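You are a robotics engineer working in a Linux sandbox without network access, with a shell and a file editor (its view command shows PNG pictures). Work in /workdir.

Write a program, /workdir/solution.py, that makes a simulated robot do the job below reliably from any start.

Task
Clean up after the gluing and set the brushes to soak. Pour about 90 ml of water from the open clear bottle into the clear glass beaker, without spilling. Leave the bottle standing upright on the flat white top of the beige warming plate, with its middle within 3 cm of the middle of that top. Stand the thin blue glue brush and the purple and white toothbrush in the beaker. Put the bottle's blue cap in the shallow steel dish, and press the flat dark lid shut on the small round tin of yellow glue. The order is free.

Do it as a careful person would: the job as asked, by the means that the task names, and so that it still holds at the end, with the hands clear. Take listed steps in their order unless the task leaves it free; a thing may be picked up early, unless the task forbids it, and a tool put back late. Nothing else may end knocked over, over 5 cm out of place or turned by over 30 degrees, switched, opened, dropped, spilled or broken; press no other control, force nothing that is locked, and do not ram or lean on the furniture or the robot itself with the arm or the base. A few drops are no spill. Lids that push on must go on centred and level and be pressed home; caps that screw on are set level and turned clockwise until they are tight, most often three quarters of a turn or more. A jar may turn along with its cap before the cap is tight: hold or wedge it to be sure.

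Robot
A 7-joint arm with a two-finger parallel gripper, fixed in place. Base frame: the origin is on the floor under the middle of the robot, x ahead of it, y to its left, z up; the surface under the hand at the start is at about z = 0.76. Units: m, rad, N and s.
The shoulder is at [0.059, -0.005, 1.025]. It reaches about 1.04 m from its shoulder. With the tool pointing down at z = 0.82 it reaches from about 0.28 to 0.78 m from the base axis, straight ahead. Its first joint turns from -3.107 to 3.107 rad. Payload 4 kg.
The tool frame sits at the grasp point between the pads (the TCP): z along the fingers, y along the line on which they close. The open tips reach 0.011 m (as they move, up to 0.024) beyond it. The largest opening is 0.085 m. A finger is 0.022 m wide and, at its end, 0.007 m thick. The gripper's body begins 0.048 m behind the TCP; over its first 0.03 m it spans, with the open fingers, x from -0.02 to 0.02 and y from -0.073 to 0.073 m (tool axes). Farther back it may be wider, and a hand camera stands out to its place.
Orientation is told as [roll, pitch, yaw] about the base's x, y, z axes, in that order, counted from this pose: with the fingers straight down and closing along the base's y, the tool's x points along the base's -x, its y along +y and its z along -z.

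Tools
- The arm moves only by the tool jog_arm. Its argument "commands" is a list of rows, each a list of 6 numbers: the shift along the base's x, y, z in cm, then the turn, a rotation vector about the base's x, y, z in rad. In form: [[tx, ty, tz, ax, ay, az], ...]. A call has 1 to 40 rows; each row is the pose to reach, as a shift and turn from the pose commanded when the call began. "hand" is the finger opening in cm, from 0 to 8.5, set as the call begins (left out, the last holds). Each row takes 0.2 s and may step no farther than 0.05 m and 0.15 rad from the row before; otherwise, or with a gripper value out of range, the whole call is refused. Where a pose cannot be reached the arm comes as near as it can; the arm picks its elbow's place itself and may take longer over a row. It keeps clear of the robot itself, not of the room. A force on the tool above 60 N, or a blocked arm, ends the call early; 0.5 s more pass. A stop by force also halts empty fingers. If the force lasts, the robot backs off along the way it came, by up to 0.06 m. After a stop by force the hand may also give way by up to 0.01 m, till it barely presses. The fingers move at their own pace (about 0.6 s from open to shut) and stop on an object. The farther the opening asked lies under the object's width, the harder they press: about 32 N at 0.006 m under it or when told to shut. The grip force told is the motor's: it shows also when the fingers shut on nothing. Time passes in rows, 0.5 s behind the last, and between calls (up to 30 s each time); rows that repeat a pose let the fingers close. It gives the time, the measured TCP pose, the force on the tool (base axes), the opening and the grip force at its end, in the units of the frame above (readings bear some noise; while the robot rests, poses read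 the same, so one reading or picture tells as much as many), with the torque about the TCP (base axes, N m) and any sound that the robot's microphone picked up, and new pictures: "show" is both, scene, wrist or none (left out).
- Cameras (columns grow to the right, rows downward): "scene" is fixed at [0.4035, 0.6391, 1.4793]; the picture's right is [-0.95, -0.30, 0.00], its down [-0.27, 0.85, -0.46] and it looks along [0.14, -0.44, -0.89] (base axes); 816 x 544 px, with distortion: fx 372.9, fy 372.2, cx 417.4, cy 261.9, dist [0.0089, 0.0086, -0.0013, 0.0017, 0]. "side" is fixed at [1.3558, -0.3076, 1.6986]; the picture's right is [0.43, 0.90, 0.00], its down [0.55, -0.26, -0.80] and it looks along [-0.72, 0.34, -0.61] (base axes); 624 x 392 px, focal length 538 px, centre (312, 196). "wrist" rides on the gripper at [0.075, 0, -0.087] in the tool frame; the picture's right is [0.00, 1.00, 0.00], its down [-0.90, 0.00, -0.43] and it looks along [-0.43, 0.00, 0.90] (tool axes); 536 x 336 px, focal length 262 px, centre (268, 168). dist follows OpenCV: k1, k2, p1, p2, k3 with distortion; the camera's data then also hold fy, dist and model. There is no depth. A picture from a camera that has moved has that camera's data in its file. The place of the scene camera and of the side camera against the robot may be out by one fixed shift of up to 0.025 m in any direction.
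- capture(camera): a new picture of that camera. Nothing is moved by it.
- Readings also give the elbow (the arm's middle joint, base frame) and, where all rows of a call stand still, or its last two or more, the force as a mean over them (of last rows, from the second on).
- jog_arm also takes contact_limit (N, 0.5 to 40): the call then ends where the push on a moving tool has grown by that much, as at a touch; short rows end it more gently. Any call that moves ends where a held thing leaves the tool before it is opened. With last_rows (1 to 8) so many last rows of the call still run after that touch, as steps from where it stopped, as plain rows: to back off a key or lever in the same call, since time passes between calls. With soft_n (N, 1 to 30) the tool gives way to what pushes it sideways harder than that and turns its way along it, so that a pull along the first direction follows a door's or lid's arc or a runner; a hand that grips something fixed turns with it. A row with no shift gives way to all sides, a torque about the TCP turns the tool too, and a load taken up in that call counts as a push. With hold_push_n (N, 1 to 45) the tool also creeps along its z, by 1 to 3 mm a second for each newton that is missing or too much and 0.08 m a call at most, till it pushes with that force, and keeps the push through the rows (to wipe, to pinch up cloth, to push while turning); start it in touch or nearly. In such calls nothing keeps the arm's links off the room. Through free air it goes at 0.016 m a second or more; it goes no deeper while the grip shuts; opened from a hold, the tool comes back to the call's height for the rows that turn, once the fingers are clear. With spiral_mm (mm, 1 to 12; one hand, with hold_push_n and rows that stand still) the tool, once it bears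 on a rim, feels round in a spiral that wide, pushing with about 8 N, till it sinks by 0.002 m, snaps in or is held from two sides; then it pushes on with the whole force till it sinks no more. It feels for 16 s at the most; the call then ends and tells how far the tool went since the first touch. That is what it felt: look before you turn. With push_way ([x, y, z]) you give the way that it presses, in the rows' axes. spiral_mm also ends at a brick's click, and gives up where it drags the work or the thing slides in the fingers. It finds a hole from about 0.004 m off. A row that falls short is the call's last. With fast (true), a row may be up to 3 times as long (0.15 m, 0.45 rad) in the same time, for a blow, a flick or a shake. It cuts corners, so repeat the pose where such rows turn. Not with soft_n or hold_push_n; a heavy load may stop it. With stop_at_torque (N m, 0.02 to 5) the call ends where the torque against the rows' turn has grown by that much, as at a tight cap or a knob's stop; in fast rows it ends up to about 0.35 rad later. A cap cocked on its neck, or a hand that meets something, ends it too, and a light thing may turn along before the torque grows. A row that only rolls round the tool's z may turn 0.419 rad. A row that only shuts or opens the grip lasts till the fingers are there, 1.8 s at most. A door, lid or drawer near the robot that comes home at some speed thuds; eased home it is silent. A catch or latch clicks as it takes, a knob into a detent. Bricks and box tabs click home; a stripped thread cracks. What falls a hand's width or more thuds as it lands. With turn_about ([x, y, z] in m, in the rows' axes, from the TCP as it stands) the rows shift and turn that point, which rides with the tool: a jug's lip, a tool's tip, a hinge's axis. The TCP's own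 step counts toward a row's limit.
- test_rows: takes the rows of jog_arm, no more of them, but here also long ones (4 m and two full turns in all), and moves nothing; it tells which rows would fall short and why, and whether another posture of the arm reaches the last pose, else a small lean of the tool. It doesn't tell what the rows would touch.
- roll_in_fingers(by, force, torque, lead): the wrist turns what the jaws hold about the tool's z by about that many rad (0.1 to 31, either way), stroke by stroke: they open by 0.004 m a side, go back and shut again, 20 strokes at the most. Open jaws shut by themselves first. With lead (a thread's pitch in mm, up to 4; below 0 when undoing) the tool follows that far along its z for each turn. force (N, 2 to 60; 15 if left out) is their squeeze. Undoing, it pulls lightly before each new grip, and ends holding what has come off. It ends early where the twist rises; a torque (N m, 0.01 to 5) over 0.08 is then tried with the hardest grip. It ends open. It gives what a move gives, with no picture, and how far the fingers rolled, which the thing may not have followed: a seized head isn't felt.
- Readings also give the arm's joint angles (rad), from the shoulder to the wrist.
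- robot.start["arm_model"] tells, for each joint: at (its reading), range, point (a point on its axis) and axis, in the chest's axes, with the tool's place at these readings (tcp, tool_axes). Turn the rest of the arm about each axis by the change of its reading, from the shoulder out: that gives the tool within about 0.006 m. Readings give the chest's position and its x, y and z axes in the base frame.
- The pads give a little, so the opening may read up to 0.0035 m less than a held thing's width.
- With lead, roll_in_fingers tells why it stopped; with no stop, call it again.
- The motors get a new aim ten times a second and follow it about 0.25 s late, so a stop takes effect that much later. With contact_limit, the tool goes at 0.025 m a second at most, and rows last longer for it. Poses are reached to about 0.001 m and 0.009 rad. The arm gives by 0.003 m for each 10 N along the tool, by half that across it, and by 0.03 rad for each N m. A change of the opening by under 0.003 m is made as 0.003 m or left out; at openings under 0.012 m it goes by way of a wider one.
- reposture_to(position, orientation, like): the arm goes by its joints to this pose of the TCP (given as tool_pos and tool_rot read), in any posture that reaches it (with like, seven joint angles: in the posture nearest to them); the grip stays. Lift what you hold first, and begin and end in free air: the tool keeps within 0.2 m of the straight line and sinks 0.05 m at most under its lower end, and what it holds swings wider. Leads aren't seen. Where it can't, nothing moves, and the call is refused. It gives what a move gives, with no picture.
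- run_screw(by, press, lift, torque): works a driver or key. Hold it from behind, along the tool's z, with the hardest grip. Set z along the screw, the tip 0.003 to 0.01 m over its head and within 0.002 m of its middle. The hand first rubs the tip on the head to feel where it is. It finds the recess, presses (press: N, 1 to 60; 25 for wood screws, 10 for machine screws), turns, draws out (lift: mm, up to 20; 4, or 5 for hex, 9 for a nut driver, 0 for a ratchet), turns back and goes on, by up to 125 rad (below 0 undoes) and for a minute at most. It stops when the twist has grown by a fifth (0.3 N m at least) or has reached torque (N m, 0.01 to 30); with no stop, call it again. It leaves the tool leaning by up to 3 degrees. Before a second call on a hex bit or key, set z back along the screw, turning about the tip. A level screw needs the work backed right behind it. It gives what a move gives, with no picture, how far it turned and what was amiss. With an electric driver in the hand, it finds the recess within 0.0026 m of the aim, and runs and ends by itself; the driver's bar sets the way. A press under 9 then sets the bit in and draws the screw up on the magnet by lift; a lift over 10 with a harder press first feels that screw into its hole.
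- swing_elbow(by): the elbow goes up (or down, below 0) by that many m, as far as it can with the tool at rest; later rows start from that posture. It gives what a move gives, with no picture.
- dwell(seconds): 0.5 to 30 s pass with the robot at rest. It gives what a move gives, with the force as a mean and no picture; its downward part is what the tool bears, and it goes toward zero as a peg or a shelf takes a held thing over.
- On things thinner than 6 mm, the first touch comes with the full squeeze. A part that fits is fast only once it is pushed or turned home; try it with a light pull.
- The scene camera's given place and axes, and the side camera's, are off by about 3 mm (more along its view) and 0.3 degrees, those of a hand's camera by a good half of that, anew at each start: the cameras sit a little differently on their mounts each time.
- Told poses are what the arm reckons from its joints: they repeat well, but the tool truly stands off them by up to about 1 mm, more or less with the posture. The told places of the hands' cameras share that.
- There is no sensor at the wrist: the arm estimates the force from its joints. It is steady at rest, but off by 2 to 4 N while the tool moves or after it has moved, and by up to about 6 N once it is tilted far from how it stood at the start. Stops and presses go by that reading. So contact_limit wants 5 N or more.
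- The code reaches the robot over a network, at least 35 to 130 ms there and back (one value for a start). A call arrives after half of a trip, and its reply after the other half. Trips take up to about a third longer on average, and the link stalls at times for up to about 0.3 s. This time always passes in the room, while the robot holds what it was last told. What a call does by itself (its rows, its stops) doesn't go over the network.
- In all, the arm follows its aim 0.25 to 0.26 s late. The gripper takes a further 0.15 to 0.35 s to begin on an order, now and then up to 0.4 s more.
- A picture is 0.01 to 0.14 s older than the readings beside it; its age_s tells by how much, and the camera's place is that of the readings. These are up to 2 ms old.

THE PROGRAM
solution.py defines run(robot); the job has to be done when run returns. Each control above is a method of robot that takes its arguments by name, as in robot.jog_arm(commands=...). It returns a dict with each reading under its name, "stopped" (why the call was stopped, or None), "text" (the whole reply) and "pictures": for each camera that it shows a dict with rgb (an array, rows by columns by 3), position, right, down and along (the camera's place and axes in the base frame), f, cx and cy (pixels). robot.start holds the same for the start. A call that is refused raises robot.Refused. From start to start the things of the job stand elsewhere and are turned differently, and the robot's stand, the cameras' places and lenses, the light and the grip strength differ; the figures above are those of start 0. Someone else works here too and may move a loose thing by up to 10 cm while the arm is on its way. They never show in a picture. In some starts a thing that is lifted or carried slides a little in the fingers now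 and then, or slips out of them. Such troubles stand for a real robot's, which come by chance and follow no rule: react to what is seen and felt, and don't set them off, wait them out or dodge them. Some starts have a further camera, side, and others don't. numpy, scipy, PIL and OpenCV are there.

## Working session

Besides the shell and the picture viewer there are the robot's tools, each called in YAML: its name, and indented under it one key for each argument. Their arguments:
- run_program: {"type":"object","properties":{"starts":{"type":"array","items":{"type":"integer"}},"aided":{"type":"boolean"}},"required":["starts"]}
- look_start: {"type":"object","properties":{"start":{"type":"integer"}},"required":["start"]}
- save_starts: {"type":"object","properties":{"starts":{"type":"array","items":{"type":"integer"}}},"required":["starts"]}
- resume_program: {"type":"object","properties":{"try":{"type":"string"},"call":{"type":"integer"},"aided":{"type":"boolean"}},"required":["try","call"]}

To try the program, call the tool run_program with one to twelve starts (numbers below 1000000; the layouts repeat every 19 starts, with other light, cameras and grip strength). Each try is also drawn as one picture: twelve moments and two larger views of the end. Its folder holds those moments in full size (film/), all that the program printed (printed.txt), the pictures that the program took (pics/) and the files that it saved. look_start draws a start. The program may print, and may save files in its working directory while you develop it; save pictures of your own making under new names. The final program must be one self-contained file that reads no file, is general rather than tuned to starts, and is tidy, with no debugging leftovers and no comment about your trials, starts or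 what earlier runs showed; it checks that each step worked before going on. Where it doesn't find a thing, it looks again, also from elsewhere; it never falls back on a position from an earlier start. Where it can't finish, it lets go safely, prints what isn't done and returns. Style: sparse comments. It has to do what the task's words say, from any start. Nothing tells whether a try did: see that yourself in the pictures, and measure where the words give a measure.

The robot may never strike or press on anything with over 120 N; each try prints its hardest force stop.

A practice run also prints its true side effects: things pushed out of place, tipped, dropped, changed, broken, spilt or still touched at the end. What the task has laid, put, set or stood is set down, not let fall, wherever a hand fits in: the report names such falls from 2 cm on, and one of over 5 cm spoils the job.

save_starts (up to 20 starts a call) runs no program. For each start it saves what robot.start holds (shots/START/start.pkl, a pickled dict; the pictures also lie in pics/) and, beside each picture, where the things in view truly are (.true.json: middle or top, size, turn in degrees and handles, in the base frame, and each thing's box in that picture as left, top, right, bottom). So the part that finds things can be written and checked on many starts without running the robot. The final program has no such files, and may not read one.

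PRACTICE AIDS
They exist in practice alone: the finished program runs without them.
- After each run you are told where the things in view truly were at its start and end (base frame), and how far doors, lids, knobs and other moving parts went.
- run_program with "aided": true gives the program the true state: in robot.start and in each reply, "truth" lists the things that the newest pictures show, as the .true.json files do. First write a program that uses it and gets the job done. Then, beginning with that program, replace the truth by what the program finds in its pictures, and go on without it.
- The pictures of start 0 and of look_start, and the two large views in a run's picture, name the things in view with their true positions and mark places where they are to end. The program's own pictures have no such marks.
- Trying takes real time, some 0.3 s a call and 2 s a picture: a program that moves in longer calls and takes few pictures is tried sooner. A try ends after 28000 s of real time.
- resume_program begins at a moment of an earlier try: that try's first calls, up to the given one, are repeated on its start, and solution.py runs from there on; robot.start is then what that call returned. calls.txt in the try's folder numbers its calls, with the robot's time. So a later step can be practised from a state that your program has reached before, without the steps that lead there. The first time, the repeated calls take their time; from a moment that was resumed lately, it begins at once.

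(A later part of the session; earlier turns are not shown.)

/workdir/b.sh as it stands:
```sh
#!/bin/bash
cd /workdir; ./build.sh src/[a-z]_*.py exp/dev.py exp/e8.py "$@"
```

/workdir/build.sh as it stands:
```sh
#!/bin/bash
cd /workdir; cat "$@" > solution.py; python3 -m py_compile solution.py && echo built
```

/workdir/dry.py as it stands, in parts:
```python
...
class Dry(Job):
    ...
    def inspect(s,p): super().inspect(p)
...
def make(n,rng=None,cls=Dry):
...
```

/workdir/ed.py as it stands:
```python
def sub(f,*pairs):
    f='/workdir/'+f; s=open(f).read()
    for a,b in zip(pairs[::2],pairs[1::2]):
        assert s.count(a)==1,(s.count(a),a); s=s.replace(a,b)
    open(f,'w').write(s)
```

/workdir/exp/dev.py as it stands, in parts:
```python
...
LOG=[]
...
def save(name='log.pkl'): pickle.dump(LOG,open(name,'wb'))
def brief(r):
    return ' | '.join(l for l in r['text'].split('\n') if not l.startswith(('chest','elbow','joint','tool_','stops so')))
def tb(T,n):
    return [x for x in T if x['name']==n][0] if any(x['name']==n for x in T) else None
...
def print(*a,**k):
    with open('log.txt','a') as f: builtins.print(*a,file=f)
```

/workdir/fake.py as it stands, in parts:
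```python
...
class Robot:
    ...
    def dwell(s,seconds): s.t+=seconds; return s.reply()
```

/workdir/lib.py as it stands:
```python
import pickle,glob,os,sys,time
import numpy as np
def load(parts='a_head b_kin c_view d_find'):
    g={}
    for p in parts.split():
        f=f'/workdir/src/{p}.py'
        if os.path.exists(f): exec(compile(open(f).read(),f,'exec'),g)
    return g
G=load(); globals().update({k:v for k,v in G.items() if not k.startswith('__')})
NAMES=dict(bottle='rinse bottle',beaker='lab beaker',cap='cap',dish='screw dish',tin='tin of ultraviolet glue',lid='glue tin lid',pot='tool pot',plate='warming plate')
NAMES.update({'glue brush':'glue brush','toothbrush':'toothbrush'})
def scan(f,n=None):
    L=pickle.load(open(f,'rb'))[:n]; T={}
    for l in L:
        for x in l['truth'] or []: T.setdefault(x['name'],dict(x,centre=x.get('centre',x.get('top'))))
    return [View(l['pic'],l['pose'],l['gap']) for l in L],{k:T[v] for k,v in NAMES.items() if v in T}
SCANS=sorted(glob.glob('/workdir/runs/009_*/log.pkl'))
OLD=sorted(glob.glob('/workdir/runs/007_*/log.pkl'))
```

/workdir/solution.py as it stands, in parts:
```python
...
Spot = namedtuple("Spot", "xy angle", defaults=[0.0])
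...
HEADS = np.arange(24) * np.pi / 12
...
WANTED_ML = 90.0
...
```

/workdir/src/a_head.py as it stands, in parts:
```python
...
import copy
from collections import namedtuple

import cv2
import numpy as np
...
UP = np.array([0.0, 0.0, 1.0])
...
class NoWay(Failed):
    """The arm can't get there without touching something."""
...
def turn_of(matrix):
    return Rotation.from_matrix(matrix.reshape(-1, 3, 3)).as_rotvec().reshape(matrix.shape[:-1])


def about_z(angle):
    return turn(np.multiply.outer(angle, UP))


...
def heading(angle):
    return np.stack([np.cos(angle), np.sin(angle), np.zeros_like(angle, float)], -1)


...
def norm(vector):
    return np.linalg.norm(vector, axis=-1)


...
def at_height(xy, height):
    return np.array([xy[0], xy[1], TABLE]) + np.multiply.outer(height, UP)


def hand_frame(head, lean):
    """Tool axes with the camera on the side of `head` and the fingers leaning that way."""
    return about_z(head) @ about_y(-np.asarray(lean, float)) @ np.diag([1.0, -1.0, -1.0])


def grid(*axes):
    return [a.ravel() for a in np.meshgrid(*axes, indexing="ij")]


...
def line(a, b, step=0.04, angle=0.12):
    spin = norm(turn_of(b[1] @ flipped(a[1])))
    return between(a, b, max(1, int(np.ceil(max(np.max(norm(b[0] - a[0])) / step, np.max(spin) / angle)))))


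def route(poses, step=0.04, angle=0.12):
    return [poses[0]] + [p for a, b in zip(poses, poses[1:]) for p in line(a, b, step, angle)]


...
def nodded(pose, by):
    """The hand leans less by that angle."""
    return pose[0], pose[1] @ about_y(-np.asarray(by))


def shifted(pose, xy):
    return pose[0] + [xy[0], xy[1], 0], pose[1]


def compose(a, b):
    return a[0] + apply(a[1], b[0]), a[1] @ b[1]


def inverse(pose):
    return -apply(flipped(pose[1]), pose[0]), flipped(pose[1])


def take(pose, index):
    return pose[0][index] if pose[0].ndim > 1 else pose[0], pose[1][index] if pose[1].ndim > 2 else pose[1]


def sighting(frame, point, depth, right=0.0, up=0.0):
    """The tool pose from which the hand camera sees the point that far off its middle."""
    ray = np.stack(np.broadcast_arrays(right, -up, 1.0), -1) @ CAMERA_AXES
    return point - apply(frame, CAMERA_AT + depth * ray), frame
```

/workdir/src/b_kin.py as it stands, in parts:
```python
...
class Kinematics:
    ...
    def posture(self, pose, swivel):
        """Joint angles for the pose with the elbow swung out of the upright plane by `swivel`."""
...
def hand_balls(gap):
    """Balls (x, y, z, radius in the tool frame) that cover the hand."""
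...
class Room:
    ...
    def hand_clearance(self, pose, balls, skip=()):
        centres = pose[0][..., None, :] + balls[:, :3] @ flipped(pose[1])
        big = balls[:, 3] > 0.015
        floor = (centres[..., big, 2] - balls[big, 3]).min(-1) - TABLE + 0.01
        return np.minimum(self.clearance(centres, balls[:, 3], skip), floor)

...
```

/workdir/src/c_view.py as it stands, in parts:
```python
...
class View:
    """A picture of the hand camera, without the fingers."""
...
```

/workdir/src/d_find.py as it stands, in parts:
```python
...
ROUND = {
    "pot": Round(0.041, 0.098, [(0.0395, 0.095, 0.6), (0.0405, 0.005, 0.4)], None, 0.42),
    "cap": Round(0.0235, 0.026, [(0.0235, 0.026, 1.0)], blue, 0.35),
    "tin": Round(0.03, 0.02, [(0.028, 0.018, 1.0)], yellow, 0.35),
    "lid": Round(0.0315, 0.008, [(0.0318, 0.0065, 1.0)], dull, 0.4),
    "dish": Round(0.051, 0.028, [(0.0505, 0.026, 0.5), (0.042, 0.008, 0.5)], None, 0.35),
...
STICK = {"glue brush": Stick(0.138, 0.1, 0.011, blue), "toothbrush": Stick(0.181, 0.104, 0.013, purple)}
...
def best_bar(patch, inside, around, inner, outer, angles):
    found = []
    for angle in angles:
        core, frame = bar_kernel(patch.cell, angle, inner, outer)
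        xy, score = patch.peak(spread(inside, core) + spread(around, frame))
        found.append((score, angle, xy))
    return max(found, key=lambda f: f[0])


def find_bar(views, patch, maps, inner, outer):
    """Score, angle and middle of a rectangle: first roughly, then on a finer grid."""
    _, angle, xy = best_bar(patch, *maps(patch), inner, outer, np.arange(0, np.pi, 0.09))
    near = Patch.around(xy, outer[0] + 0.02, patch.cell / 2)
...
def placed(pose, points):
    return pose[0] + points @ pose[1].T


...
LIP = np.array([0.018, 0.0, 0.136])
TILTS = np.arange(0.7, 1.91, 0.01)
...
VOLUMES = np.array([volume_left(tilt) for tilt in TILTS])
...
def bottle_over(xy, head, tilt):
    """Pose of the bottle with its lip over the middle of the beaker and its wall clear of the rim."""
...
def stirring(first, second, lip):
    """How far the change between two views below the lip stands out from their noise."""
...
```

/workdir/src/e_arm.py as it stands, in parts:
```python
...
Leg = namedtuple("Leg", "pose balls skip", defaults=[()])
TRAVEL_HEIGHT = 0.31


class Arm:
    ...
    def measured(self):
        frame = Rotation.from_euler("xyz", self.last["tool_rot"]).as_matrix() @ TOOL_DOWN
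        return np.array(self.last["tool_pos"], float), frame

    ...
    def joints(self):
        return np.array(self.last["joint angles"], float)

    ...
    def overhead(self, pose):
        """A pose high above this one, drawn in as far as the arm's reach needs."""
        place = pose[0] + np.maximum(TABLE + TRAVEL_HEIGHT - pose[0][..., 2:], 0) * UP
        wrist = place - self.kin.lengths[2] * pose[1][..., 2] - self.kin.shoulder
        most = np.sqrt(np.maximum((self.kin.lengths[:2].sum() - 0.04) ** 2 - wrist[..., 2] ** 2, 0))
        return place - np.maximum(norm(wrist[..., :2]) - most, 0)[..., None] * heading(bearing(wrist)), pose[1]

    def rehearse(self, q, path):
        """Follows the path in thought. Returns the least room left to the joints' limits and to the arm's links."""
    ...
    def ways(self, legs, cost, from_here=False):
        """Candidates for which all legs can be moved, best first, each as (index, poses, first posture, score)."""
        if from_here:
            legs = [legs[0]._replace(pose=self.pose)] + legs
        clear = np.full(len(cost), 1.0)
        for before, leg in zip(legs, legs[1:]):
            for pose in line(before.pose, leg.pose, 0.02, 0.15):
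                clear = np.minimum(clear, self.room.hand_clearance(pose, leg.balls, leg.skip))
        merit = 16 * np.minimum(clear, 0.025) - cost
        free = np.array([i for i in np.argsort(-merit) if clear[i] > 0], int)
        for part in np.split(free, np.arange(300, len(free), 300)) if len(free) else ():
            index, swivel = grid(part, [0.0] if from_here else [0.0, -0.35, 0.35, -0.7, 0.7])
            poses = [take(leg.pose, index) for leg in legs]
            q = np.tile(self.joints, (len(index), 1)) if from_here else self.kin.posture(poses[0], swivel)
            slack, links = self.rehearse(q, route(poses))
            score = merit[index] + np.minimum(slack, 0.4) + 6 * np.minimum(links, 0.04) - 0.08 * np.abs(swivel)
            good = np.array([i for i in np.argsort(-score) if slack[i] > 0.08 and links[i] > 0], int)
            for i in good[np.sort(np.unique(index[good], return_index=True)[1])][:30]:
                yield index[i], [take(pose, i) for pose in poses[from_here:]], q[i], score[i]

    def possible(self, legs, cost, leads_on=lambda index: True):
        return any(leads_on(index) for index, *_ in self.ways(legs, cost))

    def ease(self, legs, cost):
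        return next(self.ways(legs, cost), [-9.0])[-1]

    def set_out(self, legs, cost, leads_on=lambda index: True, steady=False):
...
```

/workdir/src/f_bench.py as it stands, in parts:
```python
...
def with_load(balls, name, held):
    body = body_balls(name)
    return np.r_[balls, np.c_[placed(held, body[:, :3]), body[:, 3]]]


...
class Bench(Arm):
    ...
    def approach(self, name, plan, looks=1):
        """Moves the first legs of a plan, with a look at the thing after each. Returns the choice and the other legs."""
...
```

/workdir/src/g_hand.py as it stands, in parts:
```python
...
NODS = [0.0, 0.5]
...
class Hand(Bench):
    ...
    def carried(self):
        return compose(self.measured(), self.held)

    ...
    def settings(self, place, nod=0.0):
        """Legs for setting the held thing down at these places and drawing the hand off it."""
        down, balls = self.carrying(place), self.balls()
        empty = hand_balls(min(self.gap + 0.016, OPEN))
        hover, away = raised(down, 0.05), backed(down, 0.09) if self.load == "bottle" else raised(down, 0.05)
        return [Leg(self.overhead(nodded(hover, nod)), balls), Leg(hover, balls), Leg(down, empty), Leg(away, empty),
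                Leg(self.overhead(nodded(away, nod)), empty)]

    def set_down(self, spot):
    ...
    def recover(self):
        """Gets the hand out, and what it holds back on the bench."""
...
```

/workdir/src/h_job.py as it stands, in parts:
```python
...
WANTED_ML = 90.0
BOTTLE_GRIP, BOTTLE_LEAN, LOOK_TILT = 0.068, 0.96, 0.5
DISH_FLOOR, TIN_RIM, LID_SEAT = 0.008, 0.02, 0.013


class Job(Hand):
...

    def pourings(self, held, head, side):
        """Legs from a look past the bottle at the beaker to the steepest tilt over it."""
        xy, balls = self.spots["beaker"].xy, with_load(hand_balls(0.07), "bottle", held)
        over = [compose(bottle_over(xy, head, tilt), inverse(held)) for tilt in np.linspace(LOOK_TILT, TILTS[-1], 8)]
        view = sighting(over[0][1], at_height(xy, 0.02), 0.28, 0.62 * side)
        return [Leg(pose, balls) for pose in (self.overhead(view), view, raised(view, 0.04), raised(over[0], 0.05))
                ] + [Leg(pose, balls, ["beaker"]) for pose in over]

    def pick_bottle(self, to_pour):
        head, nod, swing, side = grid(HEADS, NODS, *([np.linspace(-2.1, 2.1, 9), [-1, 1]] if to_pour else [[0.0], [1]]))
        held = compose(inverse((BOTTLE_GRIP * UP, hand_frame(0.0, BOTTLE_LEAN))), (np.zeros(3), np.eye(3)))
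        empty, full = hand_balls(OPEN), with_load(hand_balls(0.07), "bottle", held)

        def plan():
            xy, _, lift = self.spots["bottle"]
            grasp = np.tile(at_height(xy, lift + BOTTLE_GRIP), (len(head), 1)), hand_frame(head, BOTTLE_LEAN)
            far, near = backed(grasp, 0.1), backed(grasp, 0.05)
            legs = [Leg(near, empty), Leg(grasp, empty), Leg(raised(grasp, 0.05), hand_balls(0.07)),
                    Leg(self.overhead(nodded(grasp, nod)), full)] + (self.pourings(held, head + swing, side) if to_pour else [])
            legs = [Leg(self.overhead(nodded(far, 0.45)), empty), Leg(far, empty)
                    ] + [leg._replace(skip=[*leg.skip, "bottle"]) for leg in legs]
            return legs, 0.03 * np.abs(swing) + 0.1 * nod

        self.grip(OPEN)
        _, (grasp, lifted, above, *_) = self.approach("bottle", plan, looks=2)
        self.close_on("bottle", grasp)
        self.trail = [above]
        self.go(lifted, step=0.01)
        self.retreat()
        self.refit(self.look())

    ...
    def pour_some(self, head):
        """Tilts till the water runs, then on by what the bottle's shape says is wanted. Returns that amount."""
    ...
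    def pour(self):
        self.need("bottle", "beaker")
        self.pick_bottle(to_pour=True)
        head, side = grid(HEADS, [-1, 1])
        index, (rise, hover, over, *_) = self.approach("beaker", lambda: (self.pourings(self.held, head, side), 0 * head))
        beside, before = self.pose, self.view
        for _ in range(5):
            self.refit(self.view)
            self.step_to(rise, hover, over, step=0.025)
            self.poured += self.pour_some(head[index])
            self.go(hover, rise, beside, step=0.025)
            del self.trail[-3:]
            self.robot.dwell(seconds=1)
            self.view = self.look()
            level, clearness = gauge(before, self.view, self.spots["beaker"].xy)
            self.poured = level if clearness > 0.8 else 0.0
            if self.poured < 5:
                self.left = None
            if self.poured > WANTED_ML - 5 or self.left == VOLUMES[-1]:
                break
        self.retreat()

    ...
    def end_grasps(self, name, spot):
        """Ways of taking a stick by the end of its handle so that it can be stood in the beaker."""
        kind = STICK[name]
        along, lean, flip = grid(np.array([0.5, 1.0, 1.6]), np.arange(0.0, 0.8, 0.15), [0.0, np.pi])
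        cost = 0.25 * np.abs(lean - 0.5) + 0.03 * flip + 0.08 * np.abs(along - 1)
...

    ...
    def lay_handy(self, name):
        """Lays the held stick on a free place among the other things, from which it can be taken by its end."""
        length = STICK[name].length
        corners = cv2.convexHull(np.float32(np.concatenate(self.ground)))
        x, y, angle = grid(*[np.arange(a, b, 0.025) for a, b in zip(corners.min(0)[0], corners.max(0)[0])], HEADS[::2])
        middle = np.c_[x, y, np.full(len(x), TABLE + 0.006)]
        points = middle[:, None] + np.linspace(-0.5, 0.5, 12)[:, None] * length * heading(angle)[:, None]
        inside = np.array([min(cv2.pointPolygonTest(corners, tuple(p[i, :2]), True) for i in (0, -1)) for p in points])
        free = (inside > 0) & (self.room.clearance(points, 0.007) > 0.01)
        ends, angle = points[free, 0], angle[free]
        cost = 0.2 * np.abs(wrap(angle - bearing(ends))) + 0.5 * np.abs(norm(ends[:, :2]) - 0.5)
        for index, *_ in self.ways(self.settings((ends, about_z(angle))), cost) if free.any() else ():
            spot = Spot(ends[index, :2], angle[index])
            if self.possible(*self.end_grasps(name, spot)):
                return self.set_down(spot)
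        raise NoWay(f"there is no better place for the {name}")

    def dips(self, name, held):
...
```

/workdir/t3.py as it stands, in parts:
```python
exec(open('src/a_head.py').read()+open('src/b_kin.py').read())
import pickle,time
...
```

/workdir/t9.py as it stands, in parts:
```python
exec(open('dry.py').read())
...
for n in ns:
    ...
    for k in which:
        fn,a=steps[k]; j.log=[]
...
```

```bash
cd /workdir && python3 t14.py 2>&1 | head -40; python3 - <<'E'
import cv2
a=cv2.imread('shots/7/pics/000_scene.png'); b=cv2.imread('shots/7/pics/000_side.png')
b=cv2.resize(b,(866,544)); import numpy as np
cv2.imwrite('v/s.jpg',np.hstack([a,b]),[1,92])
E
```

```text
1 beaker [0.381 0.263] [-0.266  0.343]
   45 [-12 -12 -12 -12 -12 -12 -12 -12] 0.13 0.13
   60 [-12 -12 -12 -12 -12 -12 -12 -12] 0.18 0.18
   75 [-12 -12 -12 -12 -12 -12 -12 -12] 0.29 0.29
   135 [ 20  13  11  10   7   0 -10 -15] 0.64 0.64
   150 [34 27 22 20 19 14  0 -6] 0.51 0.51
   165 [43 41 38 33 27 26 10 -1] 0.35 0.35
   180 [51 50 44 28 19 15 12  7] 0.2 0.2
   195 [58 54 44 25 11  4  1  0] 0.08 0.08
   210 [ 63  54  45  23   5  -6 -11 -14] 0.01 0.01
   270 [ 63  46  39  23   4  -7  -7 -15] 0.32 0.32
   285 [59 50 44 24 10  5  7 -2] 0.47 0.47
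   300 [52 51 44 28 18 17 17  5] 0.62 0.62
   315 [42 46 45 32 26 19  6 -1] 0.68 0.68
   330 [27 27 27 21 14  5 -2 -8] 0.62 0.62
   345 [ 11   8   9   3  -4 -10 -14 -14] 0.48 0.48
7 beaker [ 0.271 -0.188] [-0.276  0.342]
   45 [-12 -13 -14 -13 -12 -12 -12 -12] 0.29 0.29
   60 [-12 -12 -12 -12 -12 -12 -12 -12] 0.23 0.23
   75 [-12 -12 -12 -12 -12 -12 -12 -12] 0.1 0.1
   90 [-12 -15 -15 -15 -15 -15 -15 -12] -0.05 -0.05
   165 [34 35 31 29 26 18  3 -3] -0.27 -0.27
   180 [42 42 42 27 18 14 12  1] -0.11 -0.11
   195 [49 46 41 24 10  3  1  1] 0.04 0.04
   210 [ 56  50  41  21   4  -7 -12 -15] 0.18 0.18
   285 [ 57  51  41  20   2  -5  -2 -10] 0.02 0.02
   300 [51 48 41 22  9  7 12  5] -0.06 -0.06
   315 [41 44 41 26 17 19  6 -1] -0.11 -0.11
   330 [27 33 33 27 18  8 -2 -9] -0.09 -0.09
   345 [ 13  16  16  10   2  -8 -15 -15] -0.02 -0.02
16 beaker [0.223 0.407] [-0.274  0.487]
   0 [106  98 105 110 112 112 112 117] 0.68 0.68
   15 [110 105 105 107 109 111 115 110] 0.47 0.47
   30 [ 98  93  94  97 101 104 108 106] 0.26 0.26
   45 [91 86 88 82 79 79 81 86] 0.14 0.14
   60 [70 67 69 63 61 60 64 71] 0.06 0.06
   75 [62 59 61 54 52 54 57 63] 0.06 0.06
   90 [61 58 60 53 51 54 57 63] 0.13 0.13
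   105 [71 68 68 63 60 59 63 70] 0.25 0.13
   120 [91 86 88 85 83 82 84 88] 0.45 0.28
```

View /workdir/v/s.jpg

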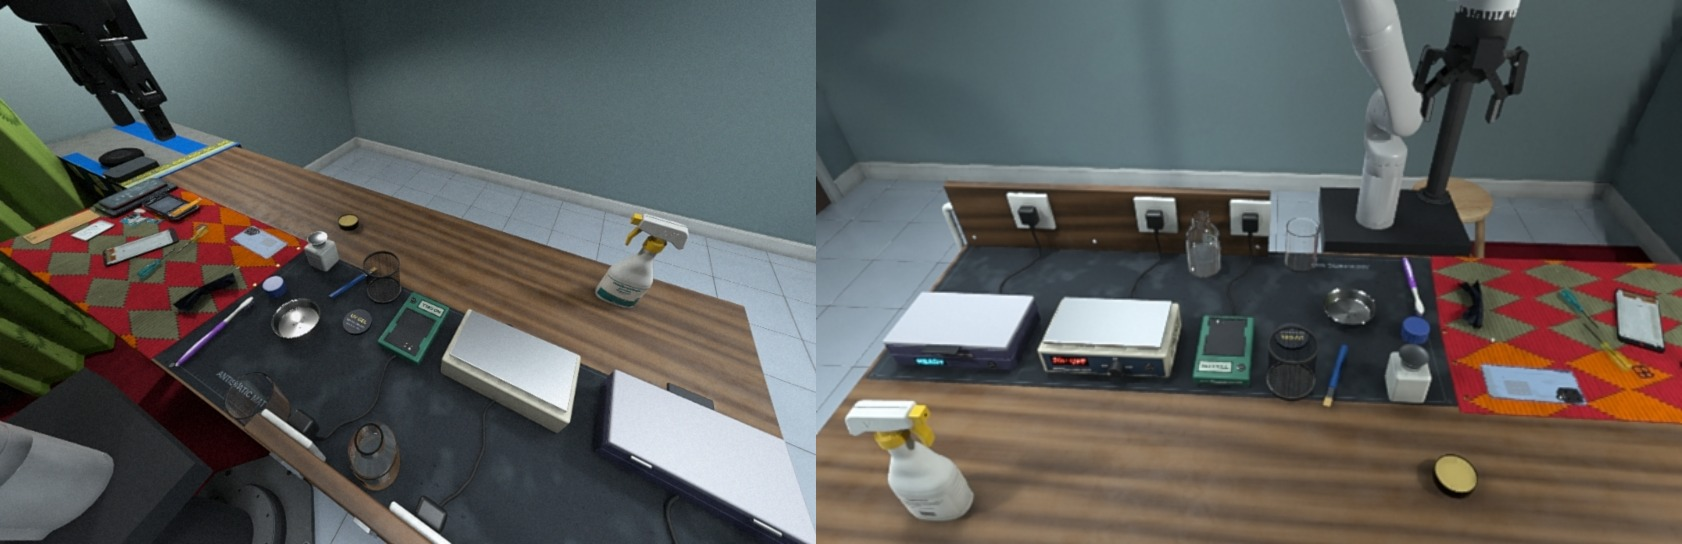

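```bash
cd /workdir && cat > t15.py <<'E'
exec(open('dry.py').read())
print([(round(np.degrees(t)),round(v)) for t,v in zip(TILTS[::8],VOLUMES[::8])])
held0 = compose(inverse((BOTTLE_GRIP * UP, hand_frame(0.0, BOTTLE_LEAN))), (np.zeros(3), np.eye(3)))
for n in (1,7):
    j=make(n); del j.room.cylinders['bottle']; print(n,'beaker',j.spots['beaker'].xy,(j.spots['beaker'].xy-j.plate).round(3))
    for tw in (-1,-.5,0,.5,1):
        held=compose(held0,(np.zeros(3),about_z(tw)))
        legs=j.pourings(held,HEADS,np.ones(24))
        C=np.array([j.room.hand_clearance(l.pose,l.balls,l.skip) for l in legs[4:]]); out=[]
        B=np.array([j.room.hand_clearance(l.pose,hand_balls(.07),[]) for l in legs[4:]])
        for i in range(24):
            sw=np.linspace(-1.05,1.05,7); ps=[take(l.pose,i) for l in legs[4:]]
            s,l=j.rehearse(j.kin.posture(ps[0],sw),route(ps))
            if C[:,i].min()>-.002 and np.where(l>0,s,-2).max()>0: out.append(f'{i*15}:{C[:,i].min()*1000:.0f},{B[:,i].min()*1000:.0f}/{np.where(l>0,s,-2).max():.2f}')
        print('  ',tw,*out)
E
python3 t15.py
```

```text
[(40, 346), (45, 344), (49, 339), (54, 331), (58, 319), (63, 303), (68, 280), (72, 244), (77, 201), (81, 155), (86, 111), (91, 71), (95, 46), (100, 25), (104, 15), (109, 10)]
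1 beaker [0.381 0.263] [-0.266  0.343]
   -1 135:21,1/0.07 150:35,1/0.08 165:37,1/0.12 180:40,1/0.12 195:29,1/0.09 210:13,1/0.13
   -0.5 120:-0,-0/0.41 135:9,9/0.41 150:19,16/0.33 165:23,16/0.28 180:28,16/0.23 195:15,15/0.24 210:-1,-1/0.17
   0 165:-1,-1/0.35 180:7,7/0.20 195:-0,-0/0.08 285:-2,-2/0.47 300:5,5/0.62 315:-1,-1/0.68
   0.5 0:-2,-2/0.01 270:6,6/0.27 285:11,11/0.31 300:24,16/0.40 315:24,16/0.42 330:18,16/0.29 345:9,9/0.12
   1 255:3,1/0.14 270:8,1/0.13 285:21,1/0.09 300:37,1/0.07 315:38,1/0.00
7 beaker [ 0.271 -0.188] [-0.276  0.342]
   -1 135:13,1/0.09
   -0.5
   0 195:1,1/0.04
   0.5 270:-2,-2/0.38 285:8,8/0.28 300:18,16/0.16 315:23,16/0.04
   1 270:5,1/0.11 285:15,1/0.11 300:30,1/0.20 315:34,1/0.25 330:32,1/0.11
```

```bash
cd /workdir && python3 - <<'E'
from ed import sub
sub('src/e_arm.py','''        clear = np.full(len(cost), 1.0)
        for before, leg in zip(legs, legs[1:]):
            for pose in line(before.pose, leg.pose, 0.02, 0.15):
                clear = np.minimum(clear, self.room.hand_clearance(pose, leg.balls, leg.skip))
''','''        clear = np.full(len(cost), 1.0)
        for before, leg in zip(legs, legs[1:]):
            alive = np.flatnonzero(clear > 0)
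            for pose in line(take(before.pose, alive), take(leg.pose, alive), 0.02, 0.15) if len(alive) else ():
                clear[alive] = np.minimum(clear[alive], self.room.hand_clearance(pose, leg.balls, leg.skip))
''','''    def possible(self, legs, cost, leads_on=lambda index: True):
        return any(leads_on(index) for index, *_ in self.ways(legs, cost))

    def ease(self, legs, cost):
        return next(self.ways(legs, cost), [-9.0])[-1]
''','''    def ease(self, legs, cost, leads_on=lambda index: True):
        return next((score for index, _, _, score in self.ways(legs, cost) if leads_on(index)), IMPOSSIBLE)

    def possible(self, *plan):
        return self.ease(*plan) > IMPOSSIBLE
''','TRAVEL_HEIGHT = 0.31\n','TRAVEL_HEIGHT = 0.31\nIMPOSSIBLE = -9.0\n')
sub('src/h_job.py','''    def pourings(self, held, head, side):
        """Legs from a look past the bottle at the beaker to the steepest tilt over it."""
        xy, balls = self.spots["beaker"].xy, with_load(hand_balls(0.07), "bottle", held)
        over = [compose(bottle_over(xy, head, tilt), inverse(held)) for tilt in np.linspace(LOOK_TILT, TILTS[-1], 8)]
        view = sighting(over[0][1], at_height(xy, 0.02), 0.28, 0.62 * side)
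''','''    def pourings(self, held, head, side, twist):
        """Legs from a look past the bottle at the beaker to the steepest tilt over it, `twist` aside of the hand's heading."""
        xy, balls = self.spots["beaker"].xy, with_load(hand_balls(0.07), "bottle", held)
        over = [compose(bottle_over(xy, head + twist, tilt), inverse(spun(held, twist)))
                for tilt in np.linspace(LOOK_TILT, TILTS[-1], 8)]
        view = sighting(hand_frame(head, BOTTLE_LEAN - LOOK_TILT), at_height(xy, 0.02), 0.28, 0.62 * side)
''','''        head, nod, swing, side = grid(HEADS, NODS, *([np.linspace(-2.1, 2.1, 9), [-1, 1]] if to_pour else [[0.0], [1]]))
''','''        pours = [np.linspace(-2.1, 2.1, 9), [-1, 1], TWISTS] if to_pour else [[0.0]] * 3
        head, nod, swing, side, twist = grid(HEADS, NODS, *pours)
''','''                    Leg(self.overhead(nodded(grasp, nod)), full)] + (self.pourings(held, head + swing, side) if to_pour else [])
''','''                    Leg(self.overhead(nodded(grasp, nod)), full)]
            legs += self.pourings(held, head + swing, side, twist) if to_pour else []
''','0.03 * np.abs(swing) + 0.1 * nod','0.03 * np.abs(swing) + 0.1 * nod + 0.15 * np.abs(twist)',
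'''        head, side = grid(HEADS, [-1, 1])
        index, (rise, hover, over, *_) = self.approach("beaker", lambda: (self.pourings(self.held, head, side), 0 * head))
        beside, before = self.pose, self.view
''','''        head, side, twist = grid(HEADS, [-1, 1], TWISTS)
        index, (rise, hover, over, *_) = self.approach(
            "beaker", lambda: (self.pourings(self.held, head, side, twist), 0.15 * np.abs(twist)))
        beside, before, self.held = self.pose, self.view, spun(self.held, twist[index])
''','self.pour_some(head[index])','self.pour_some(head[index] + twist[index])',
'LOOK_TILT = 0.068, 0.96, 0.5\n','LOOK_TILT = 0.068, 0.96, 0.5\nTWISTS = [-0.75, -0.4, 0.0, 0.4, 0.75]\n',
'''        for index, *_ in self.ways(self.settings((ends, about_z(angle))), cost) if free.any() else ():
            spot = Spot(ends[index, :2], angle[index])
            if self.possible(*self.end_grasps(name, spot)):
                return self.set_down(spot)
        raise NoWay(f"there is no better place for the {name}")
''','''        found = []
        for index, _, _, score in self.ways(self.settings((ends, about_z(angle))), cost) if free.any() else ():
            spot = Spot(ends[index, :2], angle[index])
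            ease = self.ease(*self.end_grasps(name, spot))
            found += [(score + ease, spot)] if ease > IMPOSSIBLE else []
            if len(found) == 12:
                break
        if not found:
            raise NoWay(f"there is no better place for the {name}")
        self.set_down(max(found, key=lambda f: f[0])[1])
''')
sub('src/a_head.py','''def shifted(pose, xy):''','''def spun(pose, by):
    return pose[0], pose[1] @ about_z(by)


def shifted(pose, xy):''')
E
(python3 t9.py 0 wpclgt "range(0,19,2)" > o1.txt 2>&1 &  python3 t9.py 0 wpclgt "range(1,19,2)" > o2.txt 2>&1; wait); cat o1.txt o2.txt
```

```text
0 w 14/0.41 14/0.41 | p 50/0.41 | c 26/0.42 30/0.61 | l 22/0.56 27/0.61 | g 8/0.51 3/0.36 | t 39/0.31 27/0.36 | 17
2 w 28/0.46 41/0.39 | p 50/0.54 | c 27/0.43 30/0.64 | l 22/0.56 39/0.59 | g 2/0.32 19/0.41 | t 38/0.53 27/0.4 | 16
4 w 22/0.43 41/0.42 | p 50/0.43 | c 31/0.44 30/0.43 | l 22/0.66 48/0.6 | g 27/0.32 33/0.42 35/0.41 12/0.39 | t 14/0.55 27/0.46 | 30
6 w 33/0.34 53/0.58 | p 53/0.31 | c 42/0.44 30/0.67 | l 24/0.63 24/0.42 | g 20/0.51 26/0.46 24/0.47 4/0.16 | t 27/0.57 27/0.16 | 69
8 w 27/0.4 53/0.4 | p 50/0.48 | c 27/0.58 30/0.5 | l 22/0.44 48/0.6 | g 29/0.38 12/0.45 | t 38/0.35 27/0.45 | 21
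10 w 22/0.1 51/0.22 | p 53/0.41 | c 35/0.43 29/0.65 | l 22/0.69 27/0.74 | g 38/0.64 12/0.4 | t 5/0.34 26/0.46 | 17
12 w 0/0.4 41/0.44 | p 50/0.54 | c 27/0.43 30/0.64 | l 22/0.56 24/0.16 | g 23/0.69 12/0.43 | t 26/0.55 27/0.43 | 19
14 w 33/0.18 53/0.23 | p 51/0.43 | c 35/0.48 30/0.41 | l 16/0.52 50/0.41 | g 2/0.3 20/0.46 | t 9/0.39 27/0.41 27/0.5 26/0.45 | 28
16 w 18/0.14 53/0.31 | p 50/0.42 | c 17/0.39 30/0.65 | l 23/0.66 43/0.54 | g 39/0.4 31/0.54 19/0.48 9/0.35 | t 2/0.46 27/0.39 | 37
18 w 0/0.2 25/0.24 | p 52/0.29 | c 29/0.5 30/0.71 | l 22/0.69 6/0.43 | g 31/0.46 27/0.47 23/0.48 9/0.39 | t 38/0.59 27/0.45 | 20
1 w 21/0.1 21/0.1 | p 54/0.19 | c 27/0.4 30/0.63 | l 23/0.57 26/0.46 | g 14/0.79 20/0.39 | t 24/0.62 18/0.43 | 18
3 w 28/0.5 28/0.5 | p 53/0.43 | c 25/0.5 30/0.7 | l 22/0.69 27/0.82 | g 24/0.23 19/0.39 | t 38/0.59 27/0.43 | 20
5 w 13/0.37 52/0.41 | p 49/0.49 | c 24/0.4 29/0.64 | l 22/0.59 9/0.57 | g 38/0.44 39/0.19 29/0.88 12/0.38 | t 28/0.32 27/0.38 | 20
7 w 12/0.25 22/0.25 | p 53/0.53 | c 28/0.6 30/0.5 | l 22/0.52 38/0.79 | g 33/0.38 9/0.37 | t 39/0.39 27/0.32 38/0.39 27/0.21 | 24
9 w 18/0.21 53/0.34 | p 53/0.38 | c 31/0.47 30/0.49 | l 10/0.66 15/0.41 | g 26/0.35 39/0.4 39/0.43 12/0.42 | t 27/0.47 28/0.32 28/0.59 27/0.38 | 30
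11 w 36/0.4 53/0.4 | p 50/0.43 | c 28/0.48 27/0.67 | l 22/0.66 39/0.66 | g 17/0.43 20/0.26 39/0.39 12/0.4 | t 28/0.43 27/0.4 | 32
13 w 22/0.2 53/0.36 | p 53/0.51 | c 28/0.43 30/0.69 | l 22/0.69 48/0.67 | g 19/0.5 18/0.4 14/0.35 9/0.42 | t 38/0.48 27/0.42 | 31
15 w 40/0.33 45/0.33 | p 49/0.33 | c 25/0.36 30/0.62 | l 23/0.59 43/0.5 | g 10/0.52 6/0.18 26/0.42 9/0.32 | t 10/0.46 27/0.29 | 36
17 w 36/0.38 51/0.39 | p 53/0.54 | c 25/0.32 30/0.54 | l 18/0.66 24/0.34 | g 9/0.42 16/0.2 23/0.54 20/0.32 | t 23/0.48 3/0.34 25/0.55 27/0.32 | 42
```

```bash
cd /workdir && cat > src/i_run.py <<'E'

    # ---- the whole

    def steps(self):
        """Each step with its check."""
        steps = {"pour the water": (self.pour, lambda: self.poured > WANTED_ML - 12),
                 "park the bottle": (self.park_bottle, self.bottle_parked),
                 "put the cap in the dish": (self.stow_cap, self.cap_stowed),
                 "shut the tin": (self.shut_tin, self.tin_shut)}
        for name in STICK:
            steps[f"stand the {name} in the beaker"] = partial(self.soak, name), partial(self.soaking, name)
        return steps

    def tried(self, action, title):
        try:
            return action() is not False
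        except (Failed, self.robot.Refused) as trouble:
            print(f"{title}: {trouble}")
            self.recover()
            return False

    def work(self):
        """Returns the steps that are not done."""
        steps, done = self.steps(), set()
        for _ in range(3):
            for title, (action, check) in steps.items():
                for _ in range(2 * (title not in done)):
                    if self.tried(action, title) and self.tried(check, title):
                        done.add(title)
                        break
            if len(done) == len(steps):
                break
        return [title for title in steps if title not in done]


def run(robot):
    job = Job(robot)
    undone = job.work() if job.tried(job.survey, "look round") else list(job.steps())
    print("Not done: " + "; ".join(undone) if undone else "The job is done.")
E
python3 - <<'E'
from ed import sub
sub('src/a_head.py','from collections import namedtuple\n','from collections import namedtuple\nfrom functools import partial\n')
sub('src/i_run.py','''        try:
            return action() is not False
''','''        """False if the action fails or says so."""
        try:
            result = action()
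            return result is None or bool(result)
''')
E
cat > exp/e8.py <<'E'
import traceback, inspect
def tpose(t):
    return {k:(np.round(v,4).tolist() if not isinstance(v,str) else v) for k,v in t.items() if k not in('name','box','size','handles') and v is not None and not isinstance(v,dict)}
class Dev(Job):
    def look(self):
        r=self.robot.capture(camera='wrist'); pic=r['pictures']['wrist']
        tag='/'.join(f.function for f in inspect.stack()[1:6] if f.function not in('look_past_load','run','<module>','approach','tried','work'))
        LOG.append(dict(tag=tag,cam='wrist',pic=pic,pose=self.measured(),gap=self.gap,truth=r.get('truth'),load=self.load,held=self.held,spots={k:tuple(v) for k,v in self.spots.items()},t=r.get('t',self.last['t'])))
        if self.load and r.get('truth'):
            t=tb(r['truth'],NAMES[self.load]); c=self.carried()
            mid=placed(c,np.array([STICK[self.load].length/2,0,0]) if self.load in STICK else UP*ROUND[self.load].height/2)
            if t and 'centre' in t: print('  held',len(LOG)-1,self.load,'true-exp (tool mm)',(1000*(np.array(t['centre'])-mid)@self.measured()[1]).round(1),round(self.gap,4),self.last['finger_force'])
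        return View(pic,self.measured(),self.gap)
    def detect(self,name,views,patch,margin=0.,lift=0.):
        old=self.spots.get(name)
        ok=super().detect(name,views,patch,margin,lift)
        if len(views)<10 or not ok:
            t=tb(LOG[-1]['truth'] or [],NAMES[name]); s=self.spots.get(name)
            mid=s and (s.xy+(STICK[name].length/2*heading(s.angle)[:2] if name in STICK else 0))
            print('  detect',len(LOG)-1,name,len(views),bool(ok),ok and mid.round(4),'moved',ok and old and round(1000*norm(s.xy-old.xy)),'err',ok and t and (1000*(mid-t['centre'][:2])).round(1))
        return ok
    def refit(self,view):
        old=self.held; super().refit(view); c=UP*ROUND[self.load].height
        print('  refit',len(LOG)-1,old is not self.held,(1000*(placed(self.held,c)-placed(old,c))).round(1),turn_of(self.held[1]@old[1].T).round(3))
    def follow(self,poses,**o):
        ok=super().follow(poses,**o)
        if not ok or 'heard' in self.last['text']: print('  jog',self.last['t'],self.pose[0].round(4),brief(self.last)[-260:])
        return ok
    def reposture(self,pose,q):
        ok=super().reposture(pose,q)
        if not ok or 'heard' in self.last['text']: print('  refused',pose[0].round(2),q.round(2),brief(self.last)[-200:])
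        return ok
    def set_out(self,*a,**k):
        t0=time.process_time(); i,p=super().set_out(*a,**k)
        print('  plan',self.last['t'],i,'q',self.joints.round(1),[np.round(v[0],3) for v in self.rehearse(self.joints[None],route(p))],round(time.process_time()-t0,1)); return i,p
    def tilt(self,head,a,b,pace):
        super().tilt(head,a,b,pace); print('  tilt',self.last['t'],round(np.degrees(b),1),'left',self.left,'poured',self.poured)
    def flowing(self):
        first=self.look(); w=[self.robot.dwell(seconds=s)['mean force'][2] for s in (.5,.7)]
        s=stirring(first,self.look(),placed(self.carried(),LIP)); print('  flow',len(LOG)-1,round(s,1),round(w[1]-w[0],3))
        return s>5 or w[1]-w[0]>.08
    def tried(self,action,title):
        print(title,getattr(action,'__name__',None) or action.func.__name__,self.last['t']); r=super().tried(action,title); print('  ->',r); return r
def logged(f,n=lambda r:r):
    def g(*a,**k):
        r=f(*a,**k); print('  ',f.__name__,len(LOG)-1,n(r)); return r
    return g
gauge=logged(gauge,lambda r:np.round(r,2)); find_standing=logged(find_standing,lambda r:round(r[0],2))
NAMES=dict(bottle='rinse bottle',beaker='lab beaker',cap='cap',dish='screw dish',tin='tin of ultraviolet glue',lid='glue tin lid',pot='tool pot',plate='warming plate')
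NAMES.update({'glue brush':'glue brush','toothbrush':'toothbrush'})
Job=Dev; real_run=run
def run(robot):
    try: real_run(robot)
    except Exception: print(traceback.format_exc()); builtins.print('CRASH')
    save(); builtins.print(open('log.txt').read().split('\n')[-2])
E
./b.sh; python3 -c "
import pickle
L=pickle.load(open('runs/010_start0/log.pkl','rb'))
for x in L[0]['truth']: print(x)
" | cut -c1-300; cat runs/005*/calls.txt | tail -5
```

```text
built
{'name': 'rinse bottle', 'centre': [0.366, 0.1, 0.828], 'size': [0.07, 0.07, 0.136], 'yaw': -100.0, 'tilt': 0, 'foot_top_z': [0.76, 0.896]}
{'name': 'lab beaker', 'centre': [0.312, 0.324, 0.807], 'size': [0.075, 0.071, 0.095], 'yaw': 52.0, 'tilt': 0, 'foot_top_z': [0.76, 0.855]}
{'name': 'warming plate', 'top': [0.547, -0.03, 0.834], 'size': [0.2, 0.11], 'yaw': -90.0}
{'name': 'glue brush', 'centre': [0.318, 0.451, 0.766], 'size': [0.138, 0.012, 0.012], 'yaw': 47.0, 'tilt': 0, 'foot_top_z': [0.76, 0.772]}
{'name': 'toothbrush', 'centre': [0.334, 0.576, 0.765], 'size': [0.184, 0.014, 0.015], 'yaw': -9.0, 'tilt': 2, 'foot_top_z': [0.755, 0.776]}
{'name': 'cap', 'centre': [0.48, 0.52, 0.773], 'size': [0.047, 0.047, 0.026], 'yaw': -90.0, 'tilt': 0, 'foot_top_z': [0.76, 0.786]}
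{'name': 'screw dish', 'centre': [0.435, 0.4, 0.774], 'size': [0.1, 0.097, 0.028], 'yaw': -90.0, 'tilt': 0, 'foot_top_z': [0.76, 0.788]}
{'name': 'tin of ultraviolet glue', 'centre': [0.768, 0.264, 0.77], 'size': [0.06, 0.06, 0.02], 'yaw': -113.0, 'tilt': 0, 'foot_top_z': [0.76, 0.78]}
{'name': 'glue tin lid', 'centre': [0.5, 0.29, 0.764], 'size': [0.063, 0.063, 0.008], 'yaw': -90.0, 'tilt': 0, 'foot_top_z': [0.76, 0.768]}
{'name': 'tool pot', 'centre': [0.605, 0.288, 0.809], 'size': [0.08, 0.08, 0.098], 'yaw': -90.0, 'tilt': 0, 'foot_top_z': [0.76, 0.858]}
{'name': 'cell charger key', 'centre': [0.598, 0.203, 0.786], 'handles': [[0.598, 0.203, 0.787]], 'moves': 'slides', 'axis': [0.0, 0.0, -1.0], 'now': -0.0, 'shut_open': [0.0, 0.002]}
{'name': 'cell charger', 'centre': [0.547, 0.17, 0.774], 'size': [0.096, 0.15, 0.028], 'yaw': 90.0, 'tilt': 0, 'foot_top_z': [0.76, 0.787]}
{'name': 'cell charger cord', 'centre': [0.353, 0.182, 0.775], 'corners': [[0.469, 0.17, 0.772], [0.28, 0.202, 0.792], [0.279, 0.199, 0.821], [0.469, 0.17, 0.772]], 'top_z': 0.835}
{'name': 'alcohol dish', 'centre': [0.61, 0.48, 0.844], 'moves': 'slides', 'axis': [0.0, 0.0, -1.0], 'now': -0.0, 'shut_open': [0.0, 0.007]}
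{'name': 'alcohol dispenser', 'centre': [0.61, 0.48, 0.797], 'size': [0.058, 0.058, 0.074], 'yaw': -90.0, 'tilt': 0, 'foot_top_z': [0.76, 0.834]}
{'name': 'cell charger plug', 'centre': [0.268, 0.2, 0.865], 'size': [0.036, 0.04, 0.043], 'yaw': 90.0, 'tilt': 90, 'foot_top_z': [0.845, 0.885]}
106 114.2 s capture
107 116.4 s jog_arm
108 117.9 s jog_arm
109 118.1 s capture
110 118.9 s jog_arm
```

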